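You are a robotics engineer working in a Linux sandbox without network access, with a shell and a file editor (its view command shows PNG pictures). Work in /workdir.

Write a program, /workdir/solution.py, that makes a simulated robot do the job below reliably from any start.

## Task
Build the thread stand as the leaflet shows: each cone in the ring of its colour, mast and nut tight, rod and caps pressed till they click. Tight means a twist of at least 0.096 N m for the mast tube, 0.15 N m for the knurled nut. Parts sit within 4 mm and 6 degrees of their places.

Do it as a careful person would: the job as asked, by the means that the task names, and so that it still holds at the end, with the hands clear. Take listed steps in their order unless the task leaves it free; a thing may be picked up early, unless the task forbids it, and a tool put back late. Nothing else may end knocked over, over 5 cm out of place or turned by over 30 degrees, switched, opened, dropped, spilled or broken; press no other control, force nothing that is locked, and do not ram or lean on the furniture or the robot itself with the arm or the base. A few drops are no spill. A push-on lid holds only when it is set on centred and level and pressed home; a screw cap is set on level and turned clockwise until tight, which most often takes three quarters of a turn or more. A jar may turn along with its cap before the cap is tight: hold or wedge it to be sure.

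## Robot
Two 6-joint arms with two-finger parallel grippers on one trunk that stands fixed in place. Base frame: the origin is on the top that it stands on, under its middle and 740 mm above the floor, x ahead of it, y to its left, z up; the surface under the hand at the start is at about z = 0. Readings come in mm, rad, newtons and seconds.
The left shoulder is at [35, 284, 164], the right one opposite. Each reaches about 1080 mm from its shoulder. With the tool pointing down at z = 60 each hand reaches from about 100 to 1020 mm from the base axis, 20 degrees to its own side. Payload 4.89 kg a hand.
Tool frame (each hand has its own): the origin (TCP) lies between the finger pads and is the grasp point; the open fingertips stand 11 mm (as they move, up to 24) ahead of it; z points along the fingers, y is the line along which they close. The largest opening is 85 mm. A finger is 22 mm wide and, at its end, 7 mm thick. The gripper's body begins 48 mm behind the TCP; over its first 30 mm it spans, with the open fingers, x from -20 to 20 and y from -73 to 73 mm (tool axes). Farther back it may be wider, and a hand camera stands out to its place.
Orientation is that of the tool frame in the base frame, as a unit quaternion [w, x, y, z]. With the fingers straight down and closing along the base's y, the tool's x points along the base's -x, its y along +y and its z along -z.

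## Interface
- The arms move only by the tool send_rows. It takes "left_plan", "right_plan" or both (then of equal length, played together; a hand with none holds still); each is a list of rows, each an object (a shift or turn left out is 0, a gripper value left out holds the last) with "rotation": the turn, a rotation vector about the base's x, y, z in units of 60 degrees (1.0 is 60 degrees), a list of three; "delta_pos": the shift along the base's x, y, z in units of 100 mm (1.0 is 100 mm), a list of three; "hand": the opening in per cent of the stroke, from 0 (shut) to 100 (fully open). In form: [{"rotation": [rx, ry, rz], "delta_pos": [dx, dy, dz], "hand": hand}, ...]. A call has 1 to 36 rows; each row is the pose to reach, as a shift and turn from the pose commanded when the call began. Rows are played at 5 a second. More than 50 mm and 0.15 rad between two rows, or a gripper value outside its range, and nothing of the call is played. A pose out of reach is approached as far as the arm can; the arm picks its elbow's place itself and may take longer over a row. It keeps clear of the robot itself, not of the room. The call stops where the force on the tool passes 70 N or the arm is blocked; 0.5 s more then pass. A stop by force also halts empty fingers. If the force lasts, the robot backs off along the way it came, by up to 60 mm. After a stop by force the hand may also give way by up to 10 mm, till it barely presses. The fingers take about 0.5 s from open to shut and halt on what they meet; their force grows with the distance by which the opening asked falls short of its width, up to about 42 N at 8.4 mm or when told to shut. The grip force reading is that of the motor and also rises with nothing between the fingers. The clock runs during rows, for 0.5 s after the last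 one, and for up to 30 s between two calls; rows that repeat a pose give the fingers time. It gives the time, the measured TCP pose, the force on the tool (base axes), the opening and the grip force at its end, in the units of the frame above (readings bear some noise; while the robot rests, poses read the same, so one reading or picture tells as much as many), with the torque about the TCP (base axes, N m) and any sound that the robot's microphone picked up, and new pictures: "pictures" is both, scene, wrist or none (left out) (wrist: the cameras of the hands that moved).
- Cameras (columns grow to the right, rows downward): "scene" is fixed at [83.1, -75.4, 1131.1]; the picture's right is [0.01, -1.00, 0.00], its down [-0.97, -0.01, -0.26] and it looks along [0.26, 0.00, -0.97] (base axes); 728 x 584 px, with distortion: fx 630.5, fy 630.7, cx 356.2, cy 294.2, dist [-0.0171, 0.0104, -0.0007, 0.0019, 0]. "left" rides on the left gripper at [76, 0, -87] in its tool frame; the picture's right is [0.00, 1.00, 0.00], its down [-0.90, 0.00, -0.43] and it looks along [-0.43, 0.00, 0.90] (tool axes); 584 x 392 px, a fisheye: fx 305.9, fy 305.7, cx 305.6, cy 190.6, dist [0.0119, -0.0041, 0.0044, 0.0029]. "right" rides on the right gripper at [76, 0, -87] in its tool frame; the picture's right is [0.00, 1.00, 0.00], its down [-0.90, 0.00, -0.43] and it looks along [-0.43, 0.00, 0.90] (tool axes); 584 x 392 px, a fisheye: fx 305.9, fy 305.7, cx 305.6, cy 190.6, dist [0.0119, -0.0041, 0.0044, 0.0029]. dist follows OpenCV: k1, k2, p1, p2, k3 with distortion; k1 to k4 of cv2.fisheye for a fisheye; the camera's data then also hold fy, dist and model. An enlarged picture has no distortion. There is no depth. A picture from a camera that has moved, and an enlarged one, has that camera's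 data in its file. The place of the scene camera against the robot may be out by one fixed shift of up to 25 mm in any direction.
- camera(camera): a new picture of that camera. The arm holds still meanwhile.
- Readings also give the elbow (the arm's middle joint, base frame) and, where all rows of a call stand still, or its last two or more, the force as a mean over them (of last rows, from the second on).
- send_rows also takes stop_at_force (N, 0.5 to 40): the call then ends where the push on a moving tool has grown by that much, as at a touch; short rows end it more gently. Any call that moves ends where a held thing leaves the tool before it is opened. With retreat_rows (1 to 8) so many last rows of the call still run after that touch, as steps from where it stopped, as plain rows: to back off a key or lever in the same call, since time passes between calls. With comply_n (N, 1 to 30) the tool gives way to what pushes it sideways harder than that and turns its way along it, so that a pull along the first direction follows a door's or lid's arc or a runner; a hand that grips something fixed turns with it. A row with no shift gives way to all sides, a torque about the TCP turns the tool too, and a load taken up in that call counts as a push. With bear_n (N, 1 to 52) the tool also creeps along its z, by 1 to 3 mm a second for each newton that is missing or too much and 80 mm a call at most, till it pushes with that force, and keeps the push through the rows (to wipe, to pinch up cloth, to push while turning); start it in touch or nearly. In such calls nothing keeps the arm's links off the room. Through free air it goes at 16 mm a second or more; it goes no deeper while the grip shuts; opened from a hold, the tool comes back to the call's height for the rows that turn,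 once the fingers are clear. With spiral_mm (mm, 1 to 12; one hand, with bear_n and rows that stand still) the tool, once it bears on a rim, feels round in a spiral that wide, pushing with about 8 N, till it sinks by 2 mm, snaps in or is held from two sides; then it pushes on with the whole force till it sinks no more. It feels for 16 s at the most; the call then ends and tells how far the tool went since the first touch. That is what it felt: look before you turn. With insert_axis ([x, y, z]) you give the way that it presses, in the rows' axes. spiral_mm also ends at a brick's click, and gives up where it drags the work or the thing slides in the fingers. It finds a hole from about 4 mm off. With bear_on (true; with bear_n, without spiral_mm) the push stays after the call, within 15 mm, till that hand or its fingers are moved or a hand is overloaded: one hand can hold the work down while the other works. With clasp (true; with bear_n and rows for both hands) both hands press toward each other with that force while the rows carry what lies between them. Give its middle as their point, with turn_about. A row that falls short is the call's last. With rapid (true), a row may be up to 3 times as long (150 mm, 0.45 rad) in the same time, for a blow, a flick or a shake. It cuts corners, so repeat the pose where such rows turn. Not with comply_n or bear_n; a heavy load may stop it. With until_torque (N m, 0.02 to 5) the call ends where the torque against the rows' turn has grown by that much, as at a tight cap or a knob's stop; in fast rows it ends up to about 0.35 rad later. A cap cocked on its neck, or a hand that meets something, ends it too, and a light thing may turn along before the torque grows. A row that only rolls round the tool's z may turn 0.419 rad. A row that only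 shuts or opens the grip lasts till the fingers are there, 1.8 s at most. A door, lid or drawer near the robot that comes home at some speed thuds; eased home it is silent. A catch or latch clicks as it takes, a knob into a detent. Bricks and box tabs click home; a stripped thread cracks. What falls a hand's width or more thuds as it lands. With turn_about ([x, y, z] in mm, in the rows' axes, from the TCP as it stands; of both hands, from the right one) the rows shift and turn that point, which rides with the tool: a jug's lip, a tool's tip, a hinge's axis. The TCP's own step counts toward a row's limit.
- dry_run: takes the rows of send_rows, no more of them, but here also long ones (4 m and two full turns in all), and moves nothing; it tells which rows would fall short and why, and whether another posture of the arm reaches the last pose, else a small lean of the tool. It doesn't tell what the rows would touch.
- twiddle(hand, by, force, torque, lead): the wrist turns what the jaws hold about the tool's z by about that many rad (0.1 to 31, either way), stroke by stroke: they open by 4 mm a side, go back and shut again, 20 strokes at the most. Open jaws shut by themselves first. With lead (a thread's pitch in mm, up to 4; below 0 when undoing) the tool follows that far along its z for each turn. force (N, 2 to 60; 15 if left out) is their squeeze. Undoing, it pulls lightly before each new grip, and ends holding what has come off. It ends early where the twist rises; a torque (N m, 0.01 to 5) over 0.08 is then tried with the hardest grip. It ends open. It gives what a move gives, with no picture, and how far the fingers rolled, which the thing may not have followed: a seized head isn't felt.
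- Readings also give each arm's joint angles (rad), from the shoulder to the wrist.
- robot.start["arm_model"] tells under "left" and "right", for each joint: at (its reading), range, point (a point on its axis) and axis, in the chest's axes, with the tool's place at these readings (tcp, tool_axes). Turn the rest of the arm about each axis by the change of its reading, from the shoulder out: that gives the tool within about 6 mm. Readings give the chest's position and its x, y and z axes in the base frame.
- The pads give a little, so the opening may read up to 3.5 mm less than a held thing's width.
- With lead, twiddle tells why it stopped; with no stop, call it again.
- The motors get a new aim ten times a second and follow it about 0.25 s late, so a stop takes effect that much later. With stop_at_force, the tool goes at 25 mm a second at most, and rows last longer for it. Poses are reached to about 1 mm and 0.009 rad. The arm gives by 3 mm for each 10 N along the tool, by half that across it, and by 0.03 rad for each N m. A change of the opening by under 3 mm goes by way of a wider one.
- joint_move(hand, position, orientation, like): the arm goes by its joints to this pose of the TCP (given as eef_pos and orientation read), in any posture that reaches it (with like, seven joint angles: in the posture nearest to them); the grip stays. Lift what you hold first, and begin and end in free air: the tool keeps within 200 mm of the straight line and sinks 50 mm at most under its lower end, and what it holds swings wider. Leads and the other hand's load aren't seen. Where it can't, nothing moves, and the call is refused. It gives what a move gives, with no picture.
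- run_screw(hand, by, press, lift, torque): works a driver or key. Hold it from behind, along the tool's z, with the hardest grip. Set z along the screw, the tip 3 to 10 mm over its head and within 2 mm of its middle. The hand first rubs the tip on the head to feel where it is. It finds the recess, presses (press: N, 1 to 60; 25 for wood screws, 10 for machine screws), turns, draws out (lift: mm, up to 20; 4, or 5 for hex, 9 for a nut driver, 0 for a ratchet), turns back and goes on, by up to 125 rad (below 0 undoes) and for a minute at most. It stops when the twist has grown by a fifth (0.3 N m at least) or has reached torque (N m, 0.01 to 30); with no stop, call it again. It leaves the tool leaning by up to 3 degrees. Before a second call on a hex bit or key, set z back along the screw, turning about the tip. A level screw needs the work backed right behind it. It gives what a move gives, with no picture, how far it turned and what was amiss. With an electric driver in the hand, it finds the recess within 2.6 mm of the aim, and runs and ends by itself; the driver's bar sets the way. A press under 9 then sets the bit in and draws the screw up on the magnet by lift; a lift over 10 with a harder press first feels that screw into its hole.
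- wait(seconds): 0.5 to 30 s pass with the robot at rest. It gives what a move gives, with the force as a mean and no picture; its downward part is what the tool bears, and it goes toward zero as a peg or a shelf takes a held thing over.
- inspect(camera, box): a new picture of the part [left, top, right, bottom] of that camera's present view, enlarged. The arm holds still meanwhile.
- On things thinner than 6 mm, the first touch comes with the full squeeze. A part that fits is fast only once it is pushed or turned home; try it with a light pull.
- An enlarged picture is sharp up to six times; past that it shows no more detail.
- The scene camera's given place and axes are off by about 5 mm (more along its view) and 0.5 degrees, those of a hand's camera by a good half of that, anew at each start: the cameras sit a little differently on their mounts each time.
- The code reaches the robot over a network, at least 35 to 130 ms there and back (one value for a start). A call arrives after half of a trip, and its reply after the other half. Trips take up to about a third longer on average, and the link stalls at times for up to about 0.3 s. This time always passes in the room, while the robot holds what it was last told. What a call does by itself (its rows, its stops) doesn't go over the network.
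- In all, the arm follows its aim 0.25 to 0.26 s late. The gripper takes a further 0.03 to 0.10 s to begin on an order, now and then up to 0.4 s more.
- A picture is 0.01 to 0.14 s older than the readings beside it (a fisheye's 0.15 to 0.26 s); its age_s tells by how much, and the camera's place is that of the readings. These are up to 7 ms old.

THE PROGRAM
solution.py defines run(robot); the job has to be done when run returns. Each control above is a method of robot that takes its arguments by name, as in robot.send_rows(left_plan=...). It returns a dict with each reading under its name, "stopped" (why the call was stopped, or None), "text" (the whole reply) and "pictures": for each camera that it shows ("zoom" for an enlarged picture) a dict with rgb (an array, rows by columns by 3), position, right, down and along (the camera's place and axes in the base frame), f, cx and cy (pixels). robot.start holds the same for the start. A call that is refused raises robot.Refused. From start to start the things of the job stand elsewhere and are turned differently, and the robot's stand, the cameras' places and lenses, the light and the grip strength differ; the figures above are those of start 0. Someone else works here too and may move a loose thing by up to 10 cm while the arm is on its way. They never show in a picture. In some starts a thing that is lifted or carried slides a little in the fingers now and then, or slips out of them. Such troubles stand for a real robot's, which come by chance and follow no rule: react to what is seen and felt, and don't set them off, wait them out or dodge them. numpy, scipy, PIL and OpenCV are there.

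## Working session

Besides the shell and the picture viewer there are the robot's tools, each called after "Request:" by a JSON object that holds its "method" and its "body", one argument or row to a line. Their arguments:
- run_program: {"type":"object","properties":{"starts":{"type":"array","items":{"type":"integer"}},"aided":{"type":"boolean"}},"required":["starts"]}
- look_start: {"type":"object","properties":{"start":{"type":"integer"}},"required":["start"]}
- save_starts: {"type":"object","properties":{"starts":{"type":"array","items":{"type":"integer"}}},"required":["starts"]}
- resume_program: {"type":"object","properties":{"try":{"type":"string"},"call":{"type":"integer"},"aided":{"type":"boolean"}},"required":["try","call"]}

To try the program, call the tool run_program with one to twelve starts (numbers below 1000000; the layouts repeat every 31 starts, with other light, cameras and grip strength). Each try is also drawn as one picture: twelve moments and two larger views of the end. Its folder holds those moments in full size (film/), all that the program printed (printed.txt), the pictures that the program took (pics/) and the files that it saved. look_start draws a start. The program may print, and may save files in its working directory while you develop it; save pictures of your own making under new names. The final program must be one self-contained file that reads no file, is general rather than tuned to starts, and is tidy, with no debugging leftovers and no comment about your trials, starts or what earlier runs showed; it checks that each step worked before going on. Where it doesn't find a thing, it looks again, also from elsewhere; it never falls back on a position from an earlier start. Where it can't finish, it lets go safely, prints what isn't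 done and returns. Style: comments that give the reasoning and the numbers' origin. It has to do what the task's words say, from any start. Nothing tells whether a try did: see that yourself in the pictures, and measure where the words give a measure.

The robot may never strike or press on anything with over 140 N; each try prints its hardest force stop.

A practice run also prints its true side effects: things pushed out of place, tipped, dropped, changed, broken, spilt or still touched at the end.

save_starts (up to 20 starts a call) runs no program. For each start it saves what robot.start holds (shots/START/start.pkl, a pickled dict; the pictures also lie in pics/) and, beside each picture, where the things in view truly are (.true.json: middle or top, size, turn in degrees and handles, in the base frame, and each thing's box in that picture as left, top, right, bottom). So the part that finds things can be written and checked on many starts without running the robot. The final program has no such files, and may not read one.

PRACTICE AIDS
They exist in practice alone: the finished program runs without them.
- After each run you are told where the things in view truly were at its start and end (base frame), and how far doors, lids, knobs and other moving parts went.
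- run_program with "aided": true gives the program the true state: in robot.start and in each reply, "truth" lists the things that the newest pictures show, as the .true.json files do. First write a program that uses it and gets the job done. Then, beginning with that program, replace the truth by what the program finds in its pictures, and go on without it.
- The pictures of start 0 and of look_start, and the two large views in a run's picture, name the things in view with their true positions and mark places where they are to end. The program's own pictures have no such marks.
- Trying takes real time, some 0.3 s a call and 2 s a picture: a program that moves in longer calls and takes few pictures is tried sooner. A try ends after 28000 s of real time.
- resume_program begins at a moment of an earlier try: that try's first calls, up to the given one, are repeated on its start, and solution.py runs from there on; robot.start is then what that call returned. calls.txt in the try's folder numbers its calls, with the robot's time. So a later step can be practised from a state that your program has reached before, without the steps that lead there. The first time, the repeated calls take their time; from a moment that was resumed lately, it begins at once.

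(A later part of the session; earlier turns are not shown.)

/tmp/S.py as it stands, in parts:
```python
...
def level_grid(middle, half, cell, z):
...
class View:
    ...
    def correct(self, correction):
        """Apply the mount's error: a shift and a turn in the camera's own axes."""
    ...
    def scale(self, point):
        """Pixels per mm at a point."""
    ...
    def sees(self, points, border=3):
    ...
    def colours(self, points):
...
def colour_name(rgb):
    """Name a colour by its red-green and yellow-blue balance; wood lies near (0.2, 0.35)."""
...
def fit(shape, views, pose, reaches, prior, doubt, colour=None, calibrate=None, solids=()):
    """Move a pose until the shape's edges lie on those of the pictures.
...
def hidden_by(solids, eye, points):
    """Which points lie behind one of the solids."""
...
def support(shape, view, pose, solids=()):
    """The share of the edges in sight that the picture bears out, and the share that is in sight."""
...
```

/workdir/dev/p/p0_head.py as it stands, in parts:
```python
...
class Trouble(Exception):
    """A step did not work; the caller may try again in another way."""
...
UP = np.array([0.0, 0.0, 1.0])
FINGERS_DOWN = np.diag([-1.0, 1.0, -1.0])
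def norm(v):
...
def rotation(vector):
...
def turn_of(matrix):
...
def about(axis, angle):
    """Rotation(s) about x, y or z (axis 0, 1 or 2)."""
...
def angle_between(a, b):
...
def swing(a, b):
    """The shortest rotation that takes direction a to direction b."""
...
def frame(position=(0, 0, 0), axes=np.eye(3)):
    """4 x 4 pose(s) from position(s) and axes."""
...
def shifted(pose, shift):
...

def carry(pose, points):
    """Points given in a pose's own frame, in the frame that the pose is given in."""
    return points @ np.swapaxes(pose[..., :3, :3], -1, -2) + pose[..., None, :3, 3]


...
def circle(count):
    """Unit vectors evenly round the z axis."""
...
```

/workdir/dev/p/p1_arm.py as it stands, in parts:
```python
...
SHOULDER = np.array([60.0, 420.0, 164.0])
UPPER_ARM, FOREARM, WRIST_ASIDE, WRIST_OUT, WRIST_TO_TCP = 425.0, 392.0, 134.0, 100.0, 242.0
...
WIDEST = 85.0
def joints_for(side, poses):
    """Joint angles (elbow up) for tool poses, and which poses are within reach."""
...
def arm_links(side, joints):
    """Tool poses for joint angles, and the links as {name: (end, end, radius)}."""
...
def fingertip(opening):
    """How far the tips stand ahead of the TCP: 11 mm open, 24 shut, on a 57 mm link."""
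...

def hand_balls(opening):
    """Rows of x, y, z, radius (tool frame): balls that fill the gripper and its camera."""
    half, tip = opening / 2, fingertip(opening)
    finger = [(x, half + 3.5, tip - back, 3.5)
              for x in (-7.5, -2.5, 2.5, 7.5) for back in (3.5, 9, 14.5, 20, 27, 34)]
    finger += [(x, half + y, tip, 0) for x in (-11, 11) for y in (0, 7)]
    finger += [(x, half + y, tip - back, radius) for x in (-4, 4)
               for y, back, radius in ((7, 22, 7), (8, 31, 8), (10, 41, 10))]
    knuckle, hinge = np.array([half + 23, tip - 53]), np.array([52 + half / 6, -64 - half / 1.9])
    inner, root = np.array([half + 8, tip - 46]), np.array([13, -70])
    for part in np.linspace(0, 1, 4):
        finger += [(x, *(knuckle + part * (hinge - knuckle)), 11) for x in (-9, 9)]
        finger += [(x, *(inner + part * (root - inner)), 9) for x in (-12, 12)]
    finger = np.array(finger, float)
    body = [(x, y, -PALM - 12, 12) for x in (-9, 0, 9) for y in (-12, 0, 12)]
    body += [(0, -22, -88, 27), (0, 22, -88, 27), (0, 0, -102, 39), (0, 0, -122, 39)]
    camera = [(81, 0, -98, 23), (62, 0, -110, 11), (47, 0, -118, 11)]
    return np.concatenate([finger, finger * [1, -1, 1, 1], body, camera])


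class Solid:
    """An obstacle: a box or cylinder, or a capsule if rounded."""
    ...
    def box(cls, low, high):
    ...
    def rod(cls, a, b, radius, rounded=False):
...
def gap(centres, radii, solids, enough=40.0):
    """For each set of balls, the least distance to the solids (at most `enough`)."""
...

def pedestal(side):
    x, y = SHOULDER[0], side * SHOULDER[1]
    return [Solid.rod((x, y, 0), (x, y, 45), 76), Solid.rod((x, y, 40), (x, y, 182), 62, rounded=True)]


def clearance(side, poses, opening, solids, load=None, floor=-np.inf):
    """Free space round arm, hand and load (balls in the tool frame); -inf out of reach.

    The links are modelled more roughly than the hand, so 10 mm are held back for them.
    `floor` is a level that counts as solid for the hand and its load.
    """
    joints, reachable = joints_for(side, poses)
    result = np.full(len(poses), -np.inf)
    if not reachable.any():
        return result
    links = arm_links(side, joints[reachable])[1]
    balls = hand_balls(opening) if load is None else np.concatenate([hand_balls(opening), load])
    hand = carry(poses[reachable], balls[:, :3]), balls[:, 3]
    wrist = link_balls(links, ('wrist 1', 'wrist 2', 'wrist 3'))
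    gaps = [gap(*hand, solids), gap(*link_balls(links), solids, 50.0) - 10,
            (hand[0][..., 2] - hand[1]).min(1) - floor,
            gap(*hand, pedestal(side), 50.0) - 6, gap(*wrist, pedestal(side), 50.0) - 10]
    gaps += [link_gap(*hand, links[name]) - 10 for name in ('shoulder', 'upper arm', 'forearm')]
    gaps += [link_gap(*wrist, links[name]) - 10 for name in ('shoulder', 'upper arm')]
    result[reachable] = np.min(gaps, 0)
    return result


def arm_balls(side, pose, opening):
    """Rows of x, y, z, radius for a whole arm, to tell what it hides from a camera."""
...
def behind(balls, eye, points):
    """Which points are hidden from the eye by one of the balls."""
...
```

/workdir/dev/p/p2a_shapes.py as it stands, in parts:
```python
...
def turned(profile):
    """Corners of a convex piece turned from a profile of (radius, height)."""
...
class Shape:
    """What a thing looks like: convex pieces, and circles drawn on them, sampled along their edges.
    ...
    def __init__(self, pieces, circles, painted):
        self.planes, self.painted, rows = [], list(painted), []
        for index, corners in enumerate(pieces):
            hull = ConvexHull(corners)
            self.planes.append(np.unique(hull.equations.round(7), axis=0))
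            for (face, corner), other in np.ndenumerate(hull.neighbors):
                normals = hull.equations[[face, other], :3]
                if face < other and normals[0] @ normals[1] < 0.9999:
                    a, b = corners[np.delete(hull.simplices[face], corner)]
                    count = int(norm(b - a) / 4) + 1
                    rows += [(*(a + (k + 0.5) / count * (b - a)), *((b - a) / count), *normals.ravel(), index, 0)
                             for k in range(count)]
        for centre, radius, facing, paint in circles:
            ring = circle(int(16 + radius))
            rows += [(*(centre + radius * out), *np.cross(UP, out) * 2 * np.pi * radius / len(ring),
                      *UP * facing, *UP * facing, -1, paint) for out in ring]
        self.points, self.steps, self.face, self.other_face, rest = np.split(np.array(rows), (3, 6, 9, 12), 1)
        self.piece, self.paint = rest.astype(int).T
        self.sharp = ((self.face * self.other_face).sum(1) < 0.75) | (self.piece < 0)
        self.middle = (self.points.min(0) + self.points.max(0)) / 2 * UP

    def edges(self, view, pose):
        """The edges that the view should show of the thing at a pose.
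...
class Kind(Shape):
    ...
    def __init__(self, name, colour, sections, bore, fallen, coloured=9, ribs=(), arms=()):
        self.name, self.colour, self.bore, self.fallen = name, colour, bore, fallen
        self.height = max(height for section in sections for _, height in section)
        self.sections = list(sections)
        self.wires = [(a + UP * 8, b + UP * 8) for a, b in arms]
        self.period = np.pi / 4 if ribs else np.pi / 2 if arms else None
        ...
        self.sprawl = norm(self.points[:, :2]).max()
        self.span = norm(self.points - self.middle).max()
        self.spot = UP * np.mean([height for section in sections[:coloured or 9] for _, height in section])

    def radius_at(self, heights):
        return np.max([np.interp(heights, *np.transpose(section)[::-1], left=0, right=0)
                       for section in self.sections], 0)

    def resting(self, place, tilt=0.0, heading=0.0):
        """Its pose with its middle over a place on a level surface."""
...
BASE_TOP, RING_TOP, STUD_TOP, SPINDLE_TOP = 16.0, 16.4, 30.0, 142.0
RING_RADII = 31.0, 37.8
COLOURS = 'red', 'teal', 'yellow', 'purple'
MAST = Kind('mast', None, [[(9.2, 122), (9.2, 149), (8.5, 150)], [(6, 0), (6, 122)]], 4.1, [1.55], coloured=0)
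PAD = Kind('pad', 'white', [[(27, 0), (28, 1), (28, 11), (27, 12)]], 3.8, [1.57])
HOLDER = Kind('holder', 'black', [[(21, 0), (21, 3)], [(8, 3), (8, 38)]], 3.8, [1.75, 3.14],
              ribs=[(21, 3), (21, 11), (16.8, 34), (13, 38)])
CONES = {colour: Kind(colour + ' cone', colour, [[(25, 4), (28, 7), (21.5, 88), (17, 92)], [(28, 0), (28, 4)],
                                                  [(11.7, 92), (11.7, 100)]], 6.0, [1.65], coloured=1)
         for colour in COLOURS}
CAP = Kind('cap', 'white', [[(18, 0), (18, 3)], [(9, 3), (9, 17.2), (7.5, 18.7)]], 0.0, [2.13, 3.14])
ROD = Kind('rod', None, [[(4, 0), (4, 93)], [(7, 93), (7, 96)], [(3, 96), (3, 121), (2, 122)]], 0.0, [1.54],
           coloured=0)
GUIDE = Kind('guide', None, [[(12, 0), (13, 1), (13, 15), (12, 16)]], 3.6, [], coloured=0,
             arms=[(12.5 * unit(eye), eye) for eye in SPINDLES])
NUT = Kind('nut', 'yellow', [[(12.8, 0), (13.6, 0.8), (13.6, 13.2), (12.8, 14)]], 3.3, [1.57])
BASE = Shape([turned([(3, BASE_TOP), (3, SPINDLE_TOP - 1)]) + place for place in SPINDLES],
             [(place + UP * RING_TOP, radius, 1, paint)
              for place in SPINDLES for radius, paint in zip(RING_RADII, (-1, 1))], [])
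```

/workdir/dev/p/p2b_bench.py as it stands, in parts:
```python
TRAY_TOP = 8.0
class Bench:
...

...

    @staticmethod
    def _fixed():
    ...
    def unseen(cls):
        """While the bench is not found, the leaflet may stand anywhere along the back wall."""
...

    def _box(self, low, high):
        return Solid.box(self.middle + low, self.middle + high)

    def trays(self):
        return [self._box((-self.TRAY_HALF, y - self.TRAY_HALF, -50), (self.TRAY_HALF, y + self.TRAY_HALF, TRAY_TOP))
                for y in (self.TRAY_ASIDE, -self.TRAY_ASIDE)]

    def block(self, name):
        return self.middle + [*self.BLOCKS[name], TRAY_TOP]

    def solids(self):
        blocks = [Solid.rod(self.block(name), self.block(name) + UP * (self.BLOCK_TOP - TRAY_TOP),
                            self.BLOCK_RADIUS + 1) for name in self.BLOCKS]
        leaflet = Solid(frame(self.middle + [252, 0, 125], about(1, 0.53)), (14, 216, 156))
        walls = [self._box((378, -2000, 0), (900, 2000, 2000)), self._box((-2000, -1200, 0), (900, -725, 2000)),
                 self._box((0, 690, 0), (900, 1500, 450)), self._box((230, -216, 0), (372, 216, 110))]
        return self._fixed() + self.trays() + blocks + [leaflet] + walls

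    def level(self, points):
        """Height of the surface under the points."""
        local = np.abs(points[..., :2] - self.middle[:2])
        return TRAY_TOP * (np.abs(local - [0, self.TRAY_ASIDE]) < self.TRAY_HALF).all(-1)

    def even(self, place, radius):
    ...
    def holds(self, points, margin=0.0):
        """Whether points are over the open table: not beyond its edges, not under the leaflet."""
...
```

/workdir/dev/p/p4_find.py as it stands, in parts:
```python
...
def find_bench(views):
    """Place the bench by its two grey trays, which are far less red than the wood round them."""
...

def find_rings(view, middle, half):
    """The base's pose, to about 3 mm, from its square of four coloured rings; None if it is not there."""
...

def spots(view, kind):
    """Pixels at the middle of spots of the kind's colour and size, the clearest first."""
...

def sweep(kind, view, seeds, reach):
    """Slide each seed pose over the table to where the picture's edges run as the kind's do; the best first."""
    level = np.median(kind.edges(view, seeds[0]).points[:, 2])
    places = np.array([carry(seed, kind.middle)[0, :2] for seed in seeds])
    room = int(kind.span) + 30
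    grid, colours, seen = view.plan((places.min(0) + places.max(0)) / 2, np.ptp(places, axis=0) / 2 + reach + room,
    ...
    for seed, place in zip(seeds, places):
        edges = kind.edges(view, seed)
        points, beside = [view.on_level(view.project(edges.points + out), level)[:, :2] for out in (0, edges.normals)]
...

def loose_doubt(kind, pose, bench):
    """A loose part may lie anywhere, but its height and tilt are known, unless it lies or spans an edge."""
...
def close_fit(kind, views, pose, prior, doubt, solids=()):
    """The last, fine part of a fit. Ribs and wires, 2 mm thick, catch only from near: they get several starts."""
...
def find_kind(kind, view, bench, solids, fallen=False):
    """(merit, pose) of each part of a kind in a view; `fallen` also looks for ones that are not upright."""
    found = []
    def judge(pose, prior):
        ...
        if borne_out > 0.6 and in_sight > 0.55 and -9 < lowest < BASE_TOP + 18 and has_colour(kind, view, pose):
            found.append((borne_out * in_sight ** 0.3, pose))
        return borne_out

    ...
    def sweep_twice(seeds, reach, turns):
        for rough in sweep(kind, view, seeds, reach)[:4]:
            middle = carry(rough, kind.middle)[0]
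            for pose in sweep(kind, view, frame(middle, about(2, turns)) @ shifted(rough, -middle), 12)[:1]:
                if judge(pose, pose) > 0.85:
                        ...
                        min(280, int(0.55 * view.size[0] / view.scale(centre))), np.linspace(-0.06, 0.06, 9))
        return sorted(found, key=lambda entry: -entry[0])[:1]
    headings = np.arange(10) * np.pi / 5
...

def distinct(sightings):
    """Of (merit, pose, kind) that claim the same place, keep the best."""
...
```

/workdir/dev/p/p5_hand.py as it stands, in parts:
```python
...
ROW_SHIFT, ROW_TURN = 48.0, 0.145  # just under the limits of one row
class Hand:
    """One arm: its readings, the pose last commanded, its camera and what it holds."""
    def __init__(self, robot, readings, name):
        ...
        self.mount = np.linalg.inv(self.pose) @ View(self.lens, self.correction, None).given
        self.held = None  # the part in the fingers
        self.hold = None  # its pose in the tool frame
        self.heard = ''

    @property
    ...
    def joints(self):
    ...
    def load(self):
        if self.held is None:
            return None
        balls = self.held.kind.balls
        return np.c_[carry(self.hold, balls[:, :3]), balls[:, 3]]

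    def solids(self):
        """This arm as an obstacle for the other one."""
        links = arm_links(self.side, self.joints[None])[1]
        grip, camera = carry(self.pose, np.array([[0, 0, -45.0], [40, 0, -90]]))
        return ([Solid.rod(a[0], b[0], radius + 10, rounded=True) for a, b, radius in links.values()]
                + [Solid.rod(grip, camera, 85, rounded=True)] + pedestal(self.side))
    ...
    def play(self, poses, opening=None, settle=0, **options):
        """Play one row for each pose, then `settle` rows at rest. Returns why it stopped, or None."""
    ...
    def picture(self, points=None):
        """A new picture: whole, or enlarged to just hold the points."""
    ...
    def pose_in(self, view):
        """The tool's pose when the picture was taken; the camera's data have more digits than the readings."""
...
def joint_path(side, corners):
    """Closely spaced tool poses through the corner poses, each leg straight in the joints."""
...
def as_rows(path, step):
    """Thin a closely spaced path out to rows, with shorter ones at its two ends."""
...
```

```bash
cd /workdir && python3 - <<'EOF'
p='dev/p/p2a_shapes.py'; s=open(p).read()
s=s.replace('''    def radius_at(self, heights):
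        return np.max([np.interp(heights, *np.transpose(section)[::-1], left=0, right=0)
                       for section in self.sections], 0)

''','')
s=s.replace('''        self.spot = UP''','''        self.sparse = self.points[np.unique(np.rint(self.points / 10), axis=0, return_index=True)[1]]
        self.spot = UP''')
a=s.index('BASE = Shape')
s=s[:a]+'''BASE = Shape([turned([(3, BASE_TOP), (3, SPINDLE_TOP - 1.5), (1.6, SPINDLE_TOP)]) + place for place in SPINDLES],
             [(place + UP * RING_TOP, radius, 1, paint)
              for place in SPINDLES for radius, paint in zip(RING_RADII, (-1, 1))], [])
SPINDLE_TIP = Shape([turned([(3, -14), (3, -1.5), (1.6, 0)])], [], [])
RINGS = SPINDLES[:, None] + np.mean(RING_RADII) * circle(24) + UP * (RING_TOP + 1)

ORDER = [MAST] + 4 * [PAD] + 4 * [HOLDER] + list(CONES.values()) + 4 * [CAP] + [ROD, GUIDE, NUT]

# Heights over the table: the top of the pin (or tube) that takes a part, the
# part's foot where it first meets resistance, and its foot when it is home.
Seat = namedtuple('Seat', 'pin touch home')
SEATS = {MAST: Seat(STUD_TOP, 21.0, BASE_TOP), PAD: Seat(SPINDLE_TOP, BASE_TOP, BASE_TOP),
         **{kind: Seat(SPINDLE_TOP, 28.0, 28.0) for kind in (HOLDER, *CONES.values())},
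         CAP: Seat(SPINDLE_TOP, 130.0, 128.4), ROD: Seat(166.0, 142.0, 141.0),
         GUIDE: Seat(263.0, 237.0, 237.0), NUT: Seat(263.0, 259.0, 253.0)}


class Part:
    """A part at a pose; its merit tells how well the pictures bore that out."""

    def __init__(self, kind, pose, merit=1.0):
        self.kind, self.pose, self.merit = kind, pose, merit
        self.middle, self.points = carry(pose, kind.middle)[0], carry(pose, kind.sparse)
        rods = [(UP * section[0][1], UP * section[-1][1], max(section)[0]) for section in kind.sections]
        for root, eye in kind.wires:
            rods += [(root, eye, 1.5), (eye - UP, eye + UP, 6)]
        self.solids = [Solid.rod(*carry(pose, np.array([a, b])), radius) for a, b, radius in rods]

    def distance(self, points):
        return min(solid.distance(points).min() for solid in self.solids)


class Stand:
    """The base and what is on its pins. A place is the number of a spindle, or CENTRE."""

    CENTRE, HALF = 4, 92.0

    def __init__(self, pose):
        self.pose = pose
        self.colours = None  # of the rings, spindle by spindle
        self.on_pins = []  # (kind, place)

    def at(self, place, height):
        return self.pose @ frame(np.vstack([SPINDLES, 0 * UP])[place] + UP * height)

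    def part(self, kind, place):
        return Part(kind, self.at(place, SEATS[kind].home))

    def free_places(self, kind):
        if kind in CONES.values():
            places = [self.colours.index(kind.colour)]
        else:
            places = range(4) if SEATS[kind].pin == SPINDLE_TOP else [self.CENTRE]
        return [place for place in places if (kind, place) not in self.on_pins]

    def top(self):
        return max([SPINDLE_TOP] + [SEATS[kind].home + kind.height for kind, _ in self.on_pins])

    def plate(self):
        return Solid(self.at(self.CENTRE, BASE_TOP / 2), (self.HALF, self.HALF, BASE_TOP / 2))

    def uprights(self):
        solids = [Solid.rod(self.at(place, BASE_TOP)[:3, 3], self.at(place, top)[:3, 3], radius)
                  for place, (top, radius) in enumerate(4 * [(SPINDLE_TOP, 2.9)] + [(STUD_TOP, 4)])]
        return solids + [solid for entry in self.on_pins for solid in self.part(*entry).solids]


'''
open(p,'w').write(s)

p='dev/p/p2b_bench.py'; s=open(p).read()
a=s.index('    @staticmethod'); b=s.index('    def level')
s=s[:a]+'''    def _box(self, low, high):
        return Solid.box(self.middle + low, self.middle + high)

    def block(self, name):
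        return self.middle + [*self.BLOCKS[name], TRAY_TOP]

    def surfaces(self):
        trays = [self._box((-self.TRAY_HALF, y - self.TRAY_HALF, -50), (self.TRAY_HALF, y + self.TRAY_HALF, TRAY_TOP))
                 for y in (self.TRAY_ASIDE, -self.TRAY_ASIDE)]
        return trays + [self._box((-2000, -2000, -500), (2000, 2000, 0))]

    def furniture(self):
        blocks = [Solid.rod(self.block(name), self.block(name) + UP * (self.BLOCK_TOP - TRAY_TOP),
                            self.BLOCK_RADIUS + 1) for name in self.BLOCKS]
        leaflet = Solid(frame(self.middle + [252, 0, 125], about(1, 0.53)), (14, 216, 156))
        walls = [self._box((378, -2000, 0), (900, 2000, 2000)), self._box((-2000, -1200, 0), (900, -725, 2000)),
                 self._box((0, 690, 0), (900, 1500, 450)), self._box((230, -216, 0), (372, 216, 110))]
        # The camera pole is part of the robot's own mount, between the arms.
        pole = [Solid.rod((-25, 0, 0), (-25, 0, 80), 58), Solid.box((-140, -35, 70), (62, 35, 116)),
                Solid.rod((-35, 0, 110), (-420, 0, 1150), 30)]
        return blocks + [leaflet] + walls + pole

'''+s[b:]
open(p,'w').write(s)

p='dev/p/p4_find.py'; s=open(p).read()
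a=s.index('def find_rings'); b=s.index('def spots')
s=s[:a]+s[b:]
s=s.replace('''def loose_doubt''','''def fit_base(views, pose, solids, reach, calibrate=None):
    """The base's pose from its rings and spindles, and the least support that one of the views gives it."""
    prior = frame(pose[:3, 3] * [1, 1, 0], about(2, np.arctan2(pose[1, 0], pose[0, 0])))
    doubt = (50, 50, 5, 0.003, 0.003, 1) if calibrate else (50, 50, 1, 0.005, 0.005, 1)
    pose = fit(BASE, views, prior, np.geomspace(reach, 3, 4), prior, doubt, 'ring', calibrate, solids)
    pose = fit(BASE, views, pose, (2, 1.5, 1, 0.7), prior, doubt, None, calibrate, solids)
    return pose, min(borne_out * (in_sight > 0.08) for borne_out, in_sight in
                     (support(BASE, view, pose, solids) for view in views))


def ring_colours(view, pose):
    """The order of the four colours round the base that fits the picture best."""
    seen = view.sees(carry(pose, RINGS))
    names = [[colour_name(rgb) for rgb in ring[shown]] for ring, shown in zip(view.colours(carry(pose, RINGS)), seen)]
    return max(itertools.permutations(COLOURS),
               key=lambda order: sum(np.sqrt(ring.count(colour)) for ring, colour in zip(names, order)))


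def loose_doubt''')
s=s.replace('''    """(merit, pose) of each part of a kind in a view;''','''    """The parts of a kind that a view shows;''')
s=s.replace('''            found.append((borne_out * in_sight ** 0.3, pose))
''','''            # Seen from one side, a flat part also fits fairly well when tilted: upright has the benefit.
            found.append(Part(kind, pose, borne_out * in_sight ** 0.3 - 0.07 * (pose[2, 2] < 0.995)))
''')
s=s.replace("return sorted(found, key=lambda entry: -entry[0])[:1]","return distinct(found)[:1]")
a=s.index('def distinct')
s=s[:a]+'''def distinct(parts):
    """Of parts that claim the same place, keep the best."""
    kept = []
    for part in sorted(parts, key=lambda part: -part.merit):
        if all(norm(part.middle - other.middle) > 0.7 * (part.kind.radius + other.kind.radius)
               and other.distance(part.middle) > 0 for other in kept):
            kept.append(part)
    return kept


def best_fit(kind, views, starts, doubt, solids=(), good=0.88):
    """Fit from one start after the other until the views bear the result out well."""
    best = Part(kind, starts[0], 0.0)
    for start in starts:
        pose = close_fit(kind, views, start, start, doubt, solids)
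        supports = [support(kind, view, pose, solids)[0] for view in views]
        merit = (min(supports) + np.mean(supports)) / 2
        if merit > best.merit + 0.02:
            best = Part(kind, pose, merit)
        if best.merit > good:
            break
    return best


def turned_about(pose, point, axes):
    return frame(point, axes) @ shifted(pose, -point)


'''
s=s.replace('''            middle = carry(rough, kind.middle)[0]
            for pose in sweep(kind, view, frame(middle, about(2, turns)) @ shifted(rough, -middle), 12)[:1]:''','''            for pose in sweep(kind, view, turned_about(rough, carry(rough, kind.middle)[0], about(2, turns)), 12)[:1]:''')
s=s.replace('''def turned_about(pose, point, axes):
    return frame(point, axes) @ shifted(pose, -point)


''','')
s=''.join(l for l in s.splitlines(True) if 'DEBUG' not in l)
s=s.replace("def sweep(kind, view, seeds, reach):","def sweep(shape, view, seeds, reach):").replace("run as the kind's do","run as the shape's do").replace("np.median(kind.edges(view, seeds[0])","np.median(shape.edges(view, seeds[0])").replace("room = int(kind.span) + 30","room = int(shape.span) + 30").replace("edges = kind.edges(view, seed)","edges = shape.edges(view, seed)")
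open(p,'w').write(s)
p='dev/p/p2a_shapes.py'; s=open(p).read()
s=s.replace("        self.span = norm(self.points - self.middle).max()\n","")
s=s.replace("/ 2 * UP\n","/ 2 * UP\n        self.span = norm(self.points - self.middle).max()\n",1)
open(p,'w').write(s)
p='dev/p/p0_head.py'; s=open(p).read()
s=s.replace('''def carry(''','''def turned_about(pose, point, axes):
    return frame(point, axes) @ shifted(pose, -point)


def carry(''')
open(p,'w').write(s)
p='dev/p/p5_hand.py'; s=open(p).read()
s=s.replace('''        self.held = None  # the part in the fingers
''','''        self.calibrated = False
        self.held = None  # the kind of part in the fingers
''')
s=s.replace('''        self.heard = \'\'
''','''        self.width = 0.0  # the opening at which the fingers closed on it
        self.heard = \'\'
''',1)
s=s.replace('''        if self.held is None:
            return None
        balls = self.held.kind.balls
        return np.c_[carry(self.hold, balls[:, :3]), balls[:, 3]]

    def solids(self):
        """This arm as an obstacle for the other one."""
        links = arm_links(self.side, self.joints[None])[1]
        grip, camera = carry(self.pose, np.array([[0, 0, -45.0], [40, 0, -90]]))
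''','''        return self.held and np.pad(carry(self.hold, self.held.sparse), ((0, 0), (0, 1)))

    @property
    def foot(self):
        """Where the held part's foot is."""
        return (self.pose @ self.hold)[:3, 3]

    def solids(self, pose):
        """This arm, with its tool at a pose, as an obstacle for the other one."""
        links = arm_links(self.side, joints_for(self.side, pose[None])[0])[1]
        grip, camera = carry(pose, np.array([[0, 0, -45.0], [40, 0, -90]]))
''')
open(p,'w').write(s)
EOF
cat > dev/p/p6_cell.py <<'EOF'
# ------------------------------------------------------- both arms in their room

OVER_ALL = 108.0  # the top of the tallest loose part, a cone on a tray


def with_margin(points, margin):
    """Points all round the given ones, to frame them in a picture."""
    return (points[:, None] + margin * np.concatenate([circle(8), [UP, -UP]])).reshape(-1, 3)


class Cell:
    """Moves the hands about the room without touching anything, and points their cameras."""

    def __init__(self, robot):
        readings = dict(robot.start)
        self.left, self.right = self.hands = [Hand(robot, readings, name) for name in ('left', 'right')]
        self.left.other, self.right.other = self.right, self.left
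        self.bench = None
        self.stand = None
        self.parts = []  # the loose ones
        self.setbacks = 0  # failed attempts at the present step
        self.random = np.random.default_rng(0)

    def variety(self, count):
        """Random costs that grow with the setbacks, so that a choice that failed is not just repeated."""
        return self.random.uniform(0, 12 * self.setbacks, count)

    def surfaces(self):
        return self.bench.surfaces() + ([self.stand.plate()] if self.stand else [])

    def obstacles(self, without=None):
        return (self.bench.furniture() + (self.stand.uprights() if self.stand else [])
                + [solid for part in self.parts if part is not without for solid in part.solids])

    @staticmethod
    def heel_gaps(hand, headings, solids):
        """The upper arm's lower end swings round the pedestal so low that it can brush a standing cone."""
        heels = SHOULDER + np.einsum('nij,kj->nki', about(2, -headings), [(0, -120, 0), (0, -155, 0)])
        return gap(heels * [1, hand.side, 1], np.full(2, 90.0), solids)

    def swing_range(self, hand):
        """How far the first joint can go either way before the heel nears a loose part."""
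        limits = []
        for way in (-1, 1):
            headings = hand.joints[0] + way * np.arange(0, 4, 0.03)
            gaps = self.heel_gaps(hand, headings, [solid for part in self.parts for solid in part.solids])
            limits.append(headings[np.argmax(np.r_[gaps[:-1] < min(0, gaps[0]), True])])
        return limits

    def room(self, hand, poses, opening, solids, load=None, floor=-np.inf):
        """The free space round arm and hand at each pose; -inf where the arm cannot get."""
        low, high = self.swing_range(hand)
        headings = joints_for(hand.side, poses)[0][:, 0]
        return np.where((low < headings) & (headings < high),
                        clearance(hand.side, poses, opening, solids, load, floor), -np.inf)

    def travel(self, hand, goal, opening=None, settle=0):
        """Go to a pose in free air: directly if that is clear, else over the top."""
        solids = self.surfaces() + self.obstacles() + hand.other.solids(hand.other.pose)
        widths = {hand.opening, hand.opening if opening is None else opening}
        start, best = hand.aim, None
        ends = np.array([start, goal])

        def margins(poses):
            """Free space, and height over the loose parts: someone may have moved one unseen."""
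            return np.array([np.min([self.room(hand, poses, width, solids, hand.load) for width in widths], 0),
                             lowest(poses, hand.opening, hand.load) - OVER_ALL])

        def raised(pose, height):
            return shifted(pose, UP * max(0.0, height - pose[2, 3]))

        def routes():
            yield [start, goal]
            for height in max(start[2, 3], goal[2, 3]) + np.array([0, 50, 110, 180, 260]):
                yield [start, raised(start, height), raised(goal, height), goal]
            for lift, elbow in ((0.0, 1.6), (-0.3, 1.7), (-0.1, 1.2), (-0.6, 1.7), (0.3, 1.3)):
                folded = joints_for(hand.side, ends)[0]
                folded[:, 1:5] = lift, elbow, lift + elbow, np.pi / 2
                for rise in (0, 80):
                    yield [start, shifted(start, UP * rise), *arm_links(hand.side, folded)[0],
                           shifted(goal, UP * rise), goal]

        at_ends = margins(ends)
        if at_ends[0, 1] < 0:
            raise Trouble(f'no room for the {hand.name} hand at its goal')
        for corners in routes():
            path = joint_path(hand.side, corners)
            if path is None:
                continue
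            # Rows cut corners a little: 22 mm are kept free, except close to a narrower end.
            tested = path[1::2]
            wanted = np.full((2, len(tested)), 22.0)
            for end, there in zip(ends, np.maximum(at_ends.T, -OVER_ALL)):
                away = norm(tested[:, :3, 3] - end[:3, 3]) + 30 * norm(turn_of(tested[:, :3, :3] @ end[:3, :3].T))
                wanted = np.minimum(wanted, there[:, None] - 2 + np.outer((0.1, 0.6), np.maximum(away - 15, 0)))
            have = margins(tested)
            lack = (wanted - have).max()
            if have[0].min() > min(6.0, at_ends[0].min() - 1.5) and (best is None or lack < best[0]):
                best = lack, path
                if lack <= 0:
                    break
        if best is None:
            raise Trouble(f'no free way for the {hand.name} hand')
        stopped = hand.play(as_rows(best[1], 40.0 if hand.held else ROW_SHIFT), opening, settle)
        if stopped:
            raise Trouble(f'the {hand.name} hand was stopped on its way ({stopped})')

    def park_pose(self, hand):
        """Folded up and swung as far outward as walls and parts allow."""
        headings = np.clip(np.arange(-1.0, 0.7, 0.1), *np.add(self.swing_range(hand), (0.02, -0.02)))
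        poses = arm_links(hand.side, np.array([[heading, lift, 1.35 - lift, 1.35, np.pi / 2, 0.0]
                                               for heading in headings for lift in (-0.25, -0.5)]))[0]
        return poses[np.argmax(np.minimum(clearance(hand.side, poses, WIDEST, self.bench.furniture()), 30))]

    def park(self, hand):
        pose = self.park_pose(hand)
        if norm(hand.aim[:3, 3] - pose[:3, 3]) > 20:
            self.travel(hand, pose)

    def parked(self, hand):
        return hand.solids(self.park_pose(hand))

    def effort(self, hand, poses):
        """About how many rows it takes the hand to get to each pose."""
        roll = np.abs(joints_for(hand.side, poses)[0] - hand.joints) @ [0.3, 0, 0, 0.3, 0.3, 1]
        return norm(np.c_[(poses[:, :3, 3] - hand.aim[:3, 3]) / ROW_SHIFT, roll / ROW_TURN]) + self.variety(len(poses))

    def viewpoints(self, hand, points, distance, slant, bearing):
        """Tool poses from which the camera has a free sight of the points, the best first.

        The line of sight should be `slant` off the vertical, heading for `bearing` if one is given.
        """
        heading, lean, aside, farther = np.array(list(itertools.product(
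            np.arange(24) * np.pi / 12, slant + np.array([0, -0.2, 0.2, 0.4, 0.6]), (0, -0.35, 0.35), (1, 1.3)))).T
        axes = about(2, heading) @ about(0, aside)
        sight = np.einsum('nij,nj->ni', axes, about(1, -lean) @ -UP)
        # The target is put 14 degrees above the picture's middle, where no finger
        # is in the way; that line is 0.2 rad off the tool's axis.
        axes = axes @ about(1, 0.2 - lean) @ FINGERS_DOWN
        eyes = (points.min(0) + points.max(0)) / 2 - sight * (distance * farther)[:, None]
        poses = frame(eyes - axes @ hand.mount[:3, 3], axes)
        cost = self.effort(hand, poses) + 40 * (farther - 1) + 10 * np.abs(aside)
        if bearing is None:
            cost += 80 * np.abs(angle_between(sight, -UP) - slant)
        else:
            cost += 120 * angle_between(sight, about(2, bearing) @ about(1, -slant) @ -UP)
        things = self.obstacles()
        free = self.room(hand, poses, WIDEST, things + hand.other.solids(hand.other.pose), hand.load, OVER_ALL) > 22
        things = [solid for solid in things if solid.distance(points).min() > 0.5]
        points = points[::len(points) // 40 + 1]
        others = arm_balls(hand.other.side, hand.other.pose, hand.other.opening)
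        order, best = [i for i in np.argsort(cost) if free[i]], np.inf
        for i in order:
            if cost[i] > best + 10:
                cost[i] += 200
                continue
            hidden = behind(np.concatenate([arm_balls(hand.side, poses[i], WIDEST), others]), eyes[i], points)
            cost[i] += 200 * (hidden | hidden_by(things, eyes[i], points)).mean()
            best = min(best, cost[i])
        return poses[sorted(order, key=lambda i: cost[i])]

    def look_at(self, hand, points, margin, distance, slant=0.0, bearing=None):
        """Take the camera to a viewpoint and picture the points with a margin round them."""
        for pose in self.viewpoints(hand, points, distance, slant, bearing)[:5]:
            before = hand.aim
            try:
                self.travel(hand, pose, None if hand.held else WIDEST, settle=2)
            except Trouble:
                if hand.aim is before:  # no way there: try the next
                    continue
                raise
            return hand.picture(with_margin(points, margin))
        raise Trouble(f'the {hand.name} camera finds no viewpoint')


EOF
cat > dev/p/p7a_scout.py <<'EOF'
# ---------------------------------------------------------- keeping track of things

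class Scout(Cell):
    """Finds bench, base and loose parts, and finds them again when they have moved."""

    def __init__(self, robot):
        super().__init__(robot)
        self.lost_at = None  # where a part was last seen or felt that is now missing

    def get_bearings(self):
        """Find bench, base and cones, and calibrate the cameras.

        While nothing is known, each hand only rises, draws in and rolls; its arm does not swing.
        """
        views = []
        for rolls in ((-1.5, 1.5), (2.9, 0.0)):
            for hand in self.hands:
                heading, lift, elbow, _, _, roll = hand.joints
                reach = min(UPPER_ARM * np.sin(lift) + FOREARM * np.sin(lift + elbow), 320)
                lift = np.arcsin((reach - FOREARM * np.sin(1.2)) / UPPER_ARM)
                poses = arm_links(hand.side, np.array([[heading, lift, 1.2 - lift, 1.2, np.pi / 2, turn]
                                                       for turn in (roll, *rolls)]))[0]
                for via, pose in zip(poses, poses[1:]):
                    hand.play(as_rows(joint_path(hand.side, [hand.aim, via, pose]), ROW_SHIFT), settle=2)
                    views.append((hand, hand.picture()))
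            self.bench = find_bench([view for _, view in views])
            if self.bench:
                break
        else:
            raise Trouble('the trays are not to be seen')
        for _, view in views:
            self.take_in(view, CONES.values())
        self.use(self.right)
        self.use(self.left)
        for hand, view in views:
            view.correct(hand.correction)
        self.bench = find_bench([view for _, view in views]) or self.bench

    def use(self, hand):
        """Get the other arm out of the way; before its first use, calibrate this hand's camera."""
        self.park(hand.other)
        if hand.calibrated:
            return
        # The mount is out by some mm and tenths of a degree. Views of the base from
        # four sides agree only under the true mount.
        self.find_stand(hand)
        rings = carry(self.stand.pose, RINGS).reshape(-1, 3)
        views = [self.look_at(hand, rings, 35, distance, slant, hand.side * bearing) for distance, slant, bearing in
                 ((370, 0.55, 0.4), (300, 0.1, -0.4), (370, 0.55, -1.3), (370, 0.4, -2.4))]
        solids = [solid for part in self.parts for solid in part.solids]
        pose, borne_out = fit_base(views, self.stand.pose, solids, 14, calibrate=hand)
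        if borne_out < 0.75:
            hand.correction = np.zeros(6)
            raise Trouble(f'the {hand.name} pictures of the base disagree')
        hand.calibrated, self.stand.pose, self.stand.colours = True, pose, ring_colours(views[1], pose)

    def screens(self, hand):
        """What may hide the base from a hand's camera."""
        return self.obstacles() + (Part(hand.held, hand.pose @ hand.hold).solids if hand.held else [])

    def find_stand(self, hand):
        """Look for the base round where it was, or between the trays: from above, then from the sides."""
        around = self.stand.pose if self.stand else frame(self.bench.middle - [40, 0, 0])
        for slant, bearing, reach in ((0.0, None, 130), (0.35, -1.5 * hand.side, 200), (0.35, 0.0, 260)):
            view = self.look_at(hand, around[:3, 3] + 110 * circle(16) + UP * 20, reach, 500, slant, bearing)
            seeds = around @ frame(axes=about(2, np.arange(-np.pi / 4, np.pi / 4, 0.04)))
            for pose in sweep(BASE, view, seeds, reach)[:5]:
                stand, self.stand = self.stand, self.stand or Stand(pose)
                self.stand.pose = pose
                if self.measure_stand(hand, view):
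                    self.match_colours(view)
                    return
                self.stand.pose, self.stand = around, stand
        raise Trouble('the base is not to be seen')

    def match_colours(self, view):
        """The base's outline repeats every quarter turn; the colours tell which spindle is which."""
        if self.stand.colours:
            seen = np.array(ring_colours(view, self.stand.pose))
            quarters = max(range(4), key=lambda k: (np.roll(seen, -k) == self.stand.colours).sum())
            self.stand.pose = self.stand.pose @ frame(axes=about(2, quarters * np.pi / 2))

    def measure_stand(self, hand, view):
        """Correct the base's pose by a picture; False if it is not within some mm of where it was."""
        pose, borne_out = fit_base([view], self.stand.pose, self.screens(hand), 6)
        if borne_out > 0.7:
            self.stand.pose = pose
        return borne_out > 0.7

    def still_loose(self, kind):
        return ORDER.count(kind) - [entry[0] for entry in self.stand.on_pins].count(kind)

    def missing(self, kind):
        return sum(part.kind is kind and part.merit > 0.65 for part in self.parts) < self.still_loose(kind)

    def take_in(self, view, kinds=None, fallen=()):
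        """Bring the list of loose parts up to date with a picture; returns those that it shows."""
        kinds = kinds or [kind for kind in dict.fromkeys(ORDER) if self.still_loose(kind)]
        uprights = self.stand.uprights() if self.stand else []
        fixed = self.bench.furniture() + uprights
        shown = [part for kind in kinds for part in find_kind(kind, view, self.bench, fixed, kind in fallen)
                 if all(solid.distance(part.middle) > 3 for solid in uprights)]
        shown = distinct(shown)

        def outdated(part):
            in_sight = support(part.kind, view, part.pose, self.obstacles(without=part))[1]
            return part.kind in kinds and in_sight > 0.85 and view.scale(part.middle) > 1

        self.parts = distinct(shown + [part for part in self.parts if not outdated(part)])
        return shown

    def search(self, kinds, fallen=()):
        """Picture the table piece by piece until no part of these kinds is missing.

        A piece that stays hidden gets three tries, the second with the far hand.
        """
        cells = level_grid(self.bench.middle[:2], (400, 720), 40, 10).reshape(-1, 3)
        covered = self.bench.furniture() + pedestal(1) + pedestal(-1)
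        cells = cells[self.bench.holds(cells, 15) & (gap(cells[:, None], np.zeros(1), covered) > 10)]
        near = norm(cells[:, None] - cells) < 185
        centre, spread = (self.bench.middle, 700) if self.lost_at is None else (self.lost_at, 120)
        likely, tries = np.exp(-norm((cells - centre)[:, :2]) / spread), np.zeros(len(cells))
        hand = max(self.hands, key=lambda hand: norm(hand.aim[:3, 3] - self.park_pose(hand)[:3, 3]))
        self.lost_at = None
        while any(map(self.missing, kinds)) and (tries < 3).any():
            sides = np.where(cells[:, 1] > self.bench.middle[1] / 2, 1, -1) * np.where(tries == 1, -1, 1)
            weights = likely * (tries < 3) * 0.1 ** tries * np.where(sides == hand.side, 1, 0.25)
            patch = near[np.argmax(near @ weights)] & (tries < 3)
            hand = self.left if (weights * sides)[patch].sum() > 0 else self.right
            tries[patch] += 1
            try:
                self.use(hand)
                view = self.look_at(hand, cells[patch], 70, 520, 0.1 + 0.15 * (tries[patch].min() - 1))
            except Trouble:
                continue
            self.take_in(view, fallen=fallen)
            tries[view.sees(cells[:, None] + 22 * circle(4)).all(1) & ~hidden_by(self.obstacles(), view.eye, cells)] = 3

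    def choose(self, kind):
        """The loose part of a kind to take next: the one nearest to the base."""
        if self.lost_at is not None or not any(part.kind is kind for part in self.parts):
            self.search([kind], fallen=[kind])
        parts = [part for part in self.parts if part.kind is kind]
        if not parts:
            raise Trouble(f'no {kind.name} is to be seen')
        costs = [norm(part.middle - self.stand.pose[:3, 3]) / 30 - 30 * part.merit for part in parts]
        return parts[np.argmin(costs + self.variety(len(parts)))]

    def look_again(self, hand, part):
        """A close look at a part and its neighbours: the part as it lies now, and the picture."""
        view = self.look_at(hand, part.points, max(100 - part.kind.sprawl, 50), 250 + part.kind.height / 2)
        self.parts.remove(part)
        found = [other for other in self.take_in(view, fallen=[part.kind]) if other.kind is part.kind]
        if not found:
            self.lost_at = part.middle
            raise Trouble(f'the {part.kind.name} is no longer where it was')
        part = min(found, key=lambda other: norm(other.middle - part.middle))
        return self.replace(part), view

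    def replace(self, part):
        """Enter a part in the list in place of whatever was thought to lie there."""
        self.parts = [other for other in self.parts if len(distinct([part, other])) == 2] + [part]
        return part

    def pin_down(self, part, views):
        """A part's height and tilt from two pictures taken from different sides."""
        starts = [part.pose]
        if part.pose[2, 2] > 0.85:
            upright = turned_about(part.pose, part.middle, swing(part.pose[:3, 2], UP))
            starts = [upright, part.pose, *turned_about(upright, part.middle, rotation(0.3 * circle(6)))]
        found = best_fit(part.kind, views, starts, (3, 3, 3, 0.05, 0.05, 0.1), self.obstacles(without=part))
        if found.merit < 0.55:
            raise Trouble(f'the {part.kind.name} has moved between two pictures')
        return self.replace(found)

    def measure_hold(self, hand):
        """Find the held part's pose in the fingers; it may have slid, or pivoted between them."""
        kind = hand.held
        for margin, slides, pivots in ((10, [0], [0]), (40, (0, -5, 5, -10, 10), (0, -0.12, 0.12, -0.3, 0.3, -0.6, 0.6))):
            view = hand.picture(with_margin(carry(hand.pose @ hand.hold, kind.sparse), margin))
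            tool, pinch = hand.pose_in(view), UP * (fingertip(hand.opening) - 6)
            moves = sorted(itertools.product(slides, slides, pivots), key=lambda move: norm(np.multiply(move, (1, 1, 40))))
            starts = [tool @ shifted(turned_about(hand.hold, pinch, about(1, pivot)), (x, 0, z)) for x, z, pivot in moves]
            found = best_fit(kind, [view], starts, (1.5, 1.5, 1.5, 0.04, 0.04, 0.1), good=0.85)
            if found.merit > 0.8:
                break
        if found.merit < 0.6:
            raise Trouble(f'the {kind.name} is not to be made out in the fingers')
        hand.hold = np.linalg.inv(tool) @ found.pose


EOF
python3 - <<'EOF'
p='/workdir/dev/p/p1_arm.py'; s=open(p).read()
s=s.replace('''def pedestal(side):''','''def lowest(poses, opening, load=None):
    """Height of the lowest point of the hand and its load (balls in the tool frame)."""
    balls = hand_balls(opening, load)
    return (poses[:, 2, :3] @ balls[:, :3].T - balls[:, 3]).min(1) + poses[:, 2, 3]


def pedestal(side):''')
s=s.replace('def hand_balls(opening):\n    """Rows of x, y, z, radius (tool frame): balls that fill the gripper and its camera."""','def hand_balls(opening, load=None):\n    """Rows of x, y, z, radius (tool frame): balls that fill the gripper, its camera and its load."""')
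s=s.replace("finger * [1, -1, 1, 1], body, camera])","finger * [1, -1, 1, 1], body, camera] + [load] * (load is not None))")
s=s.replace("    balls = hand_balls(opening) if load is None else np.concatenate([hand_balls(opening), load])\n","    balls = hand_balls(opening, load)\n")
open(p,'w').write(s)
EOF
```

```text
(no output)
```

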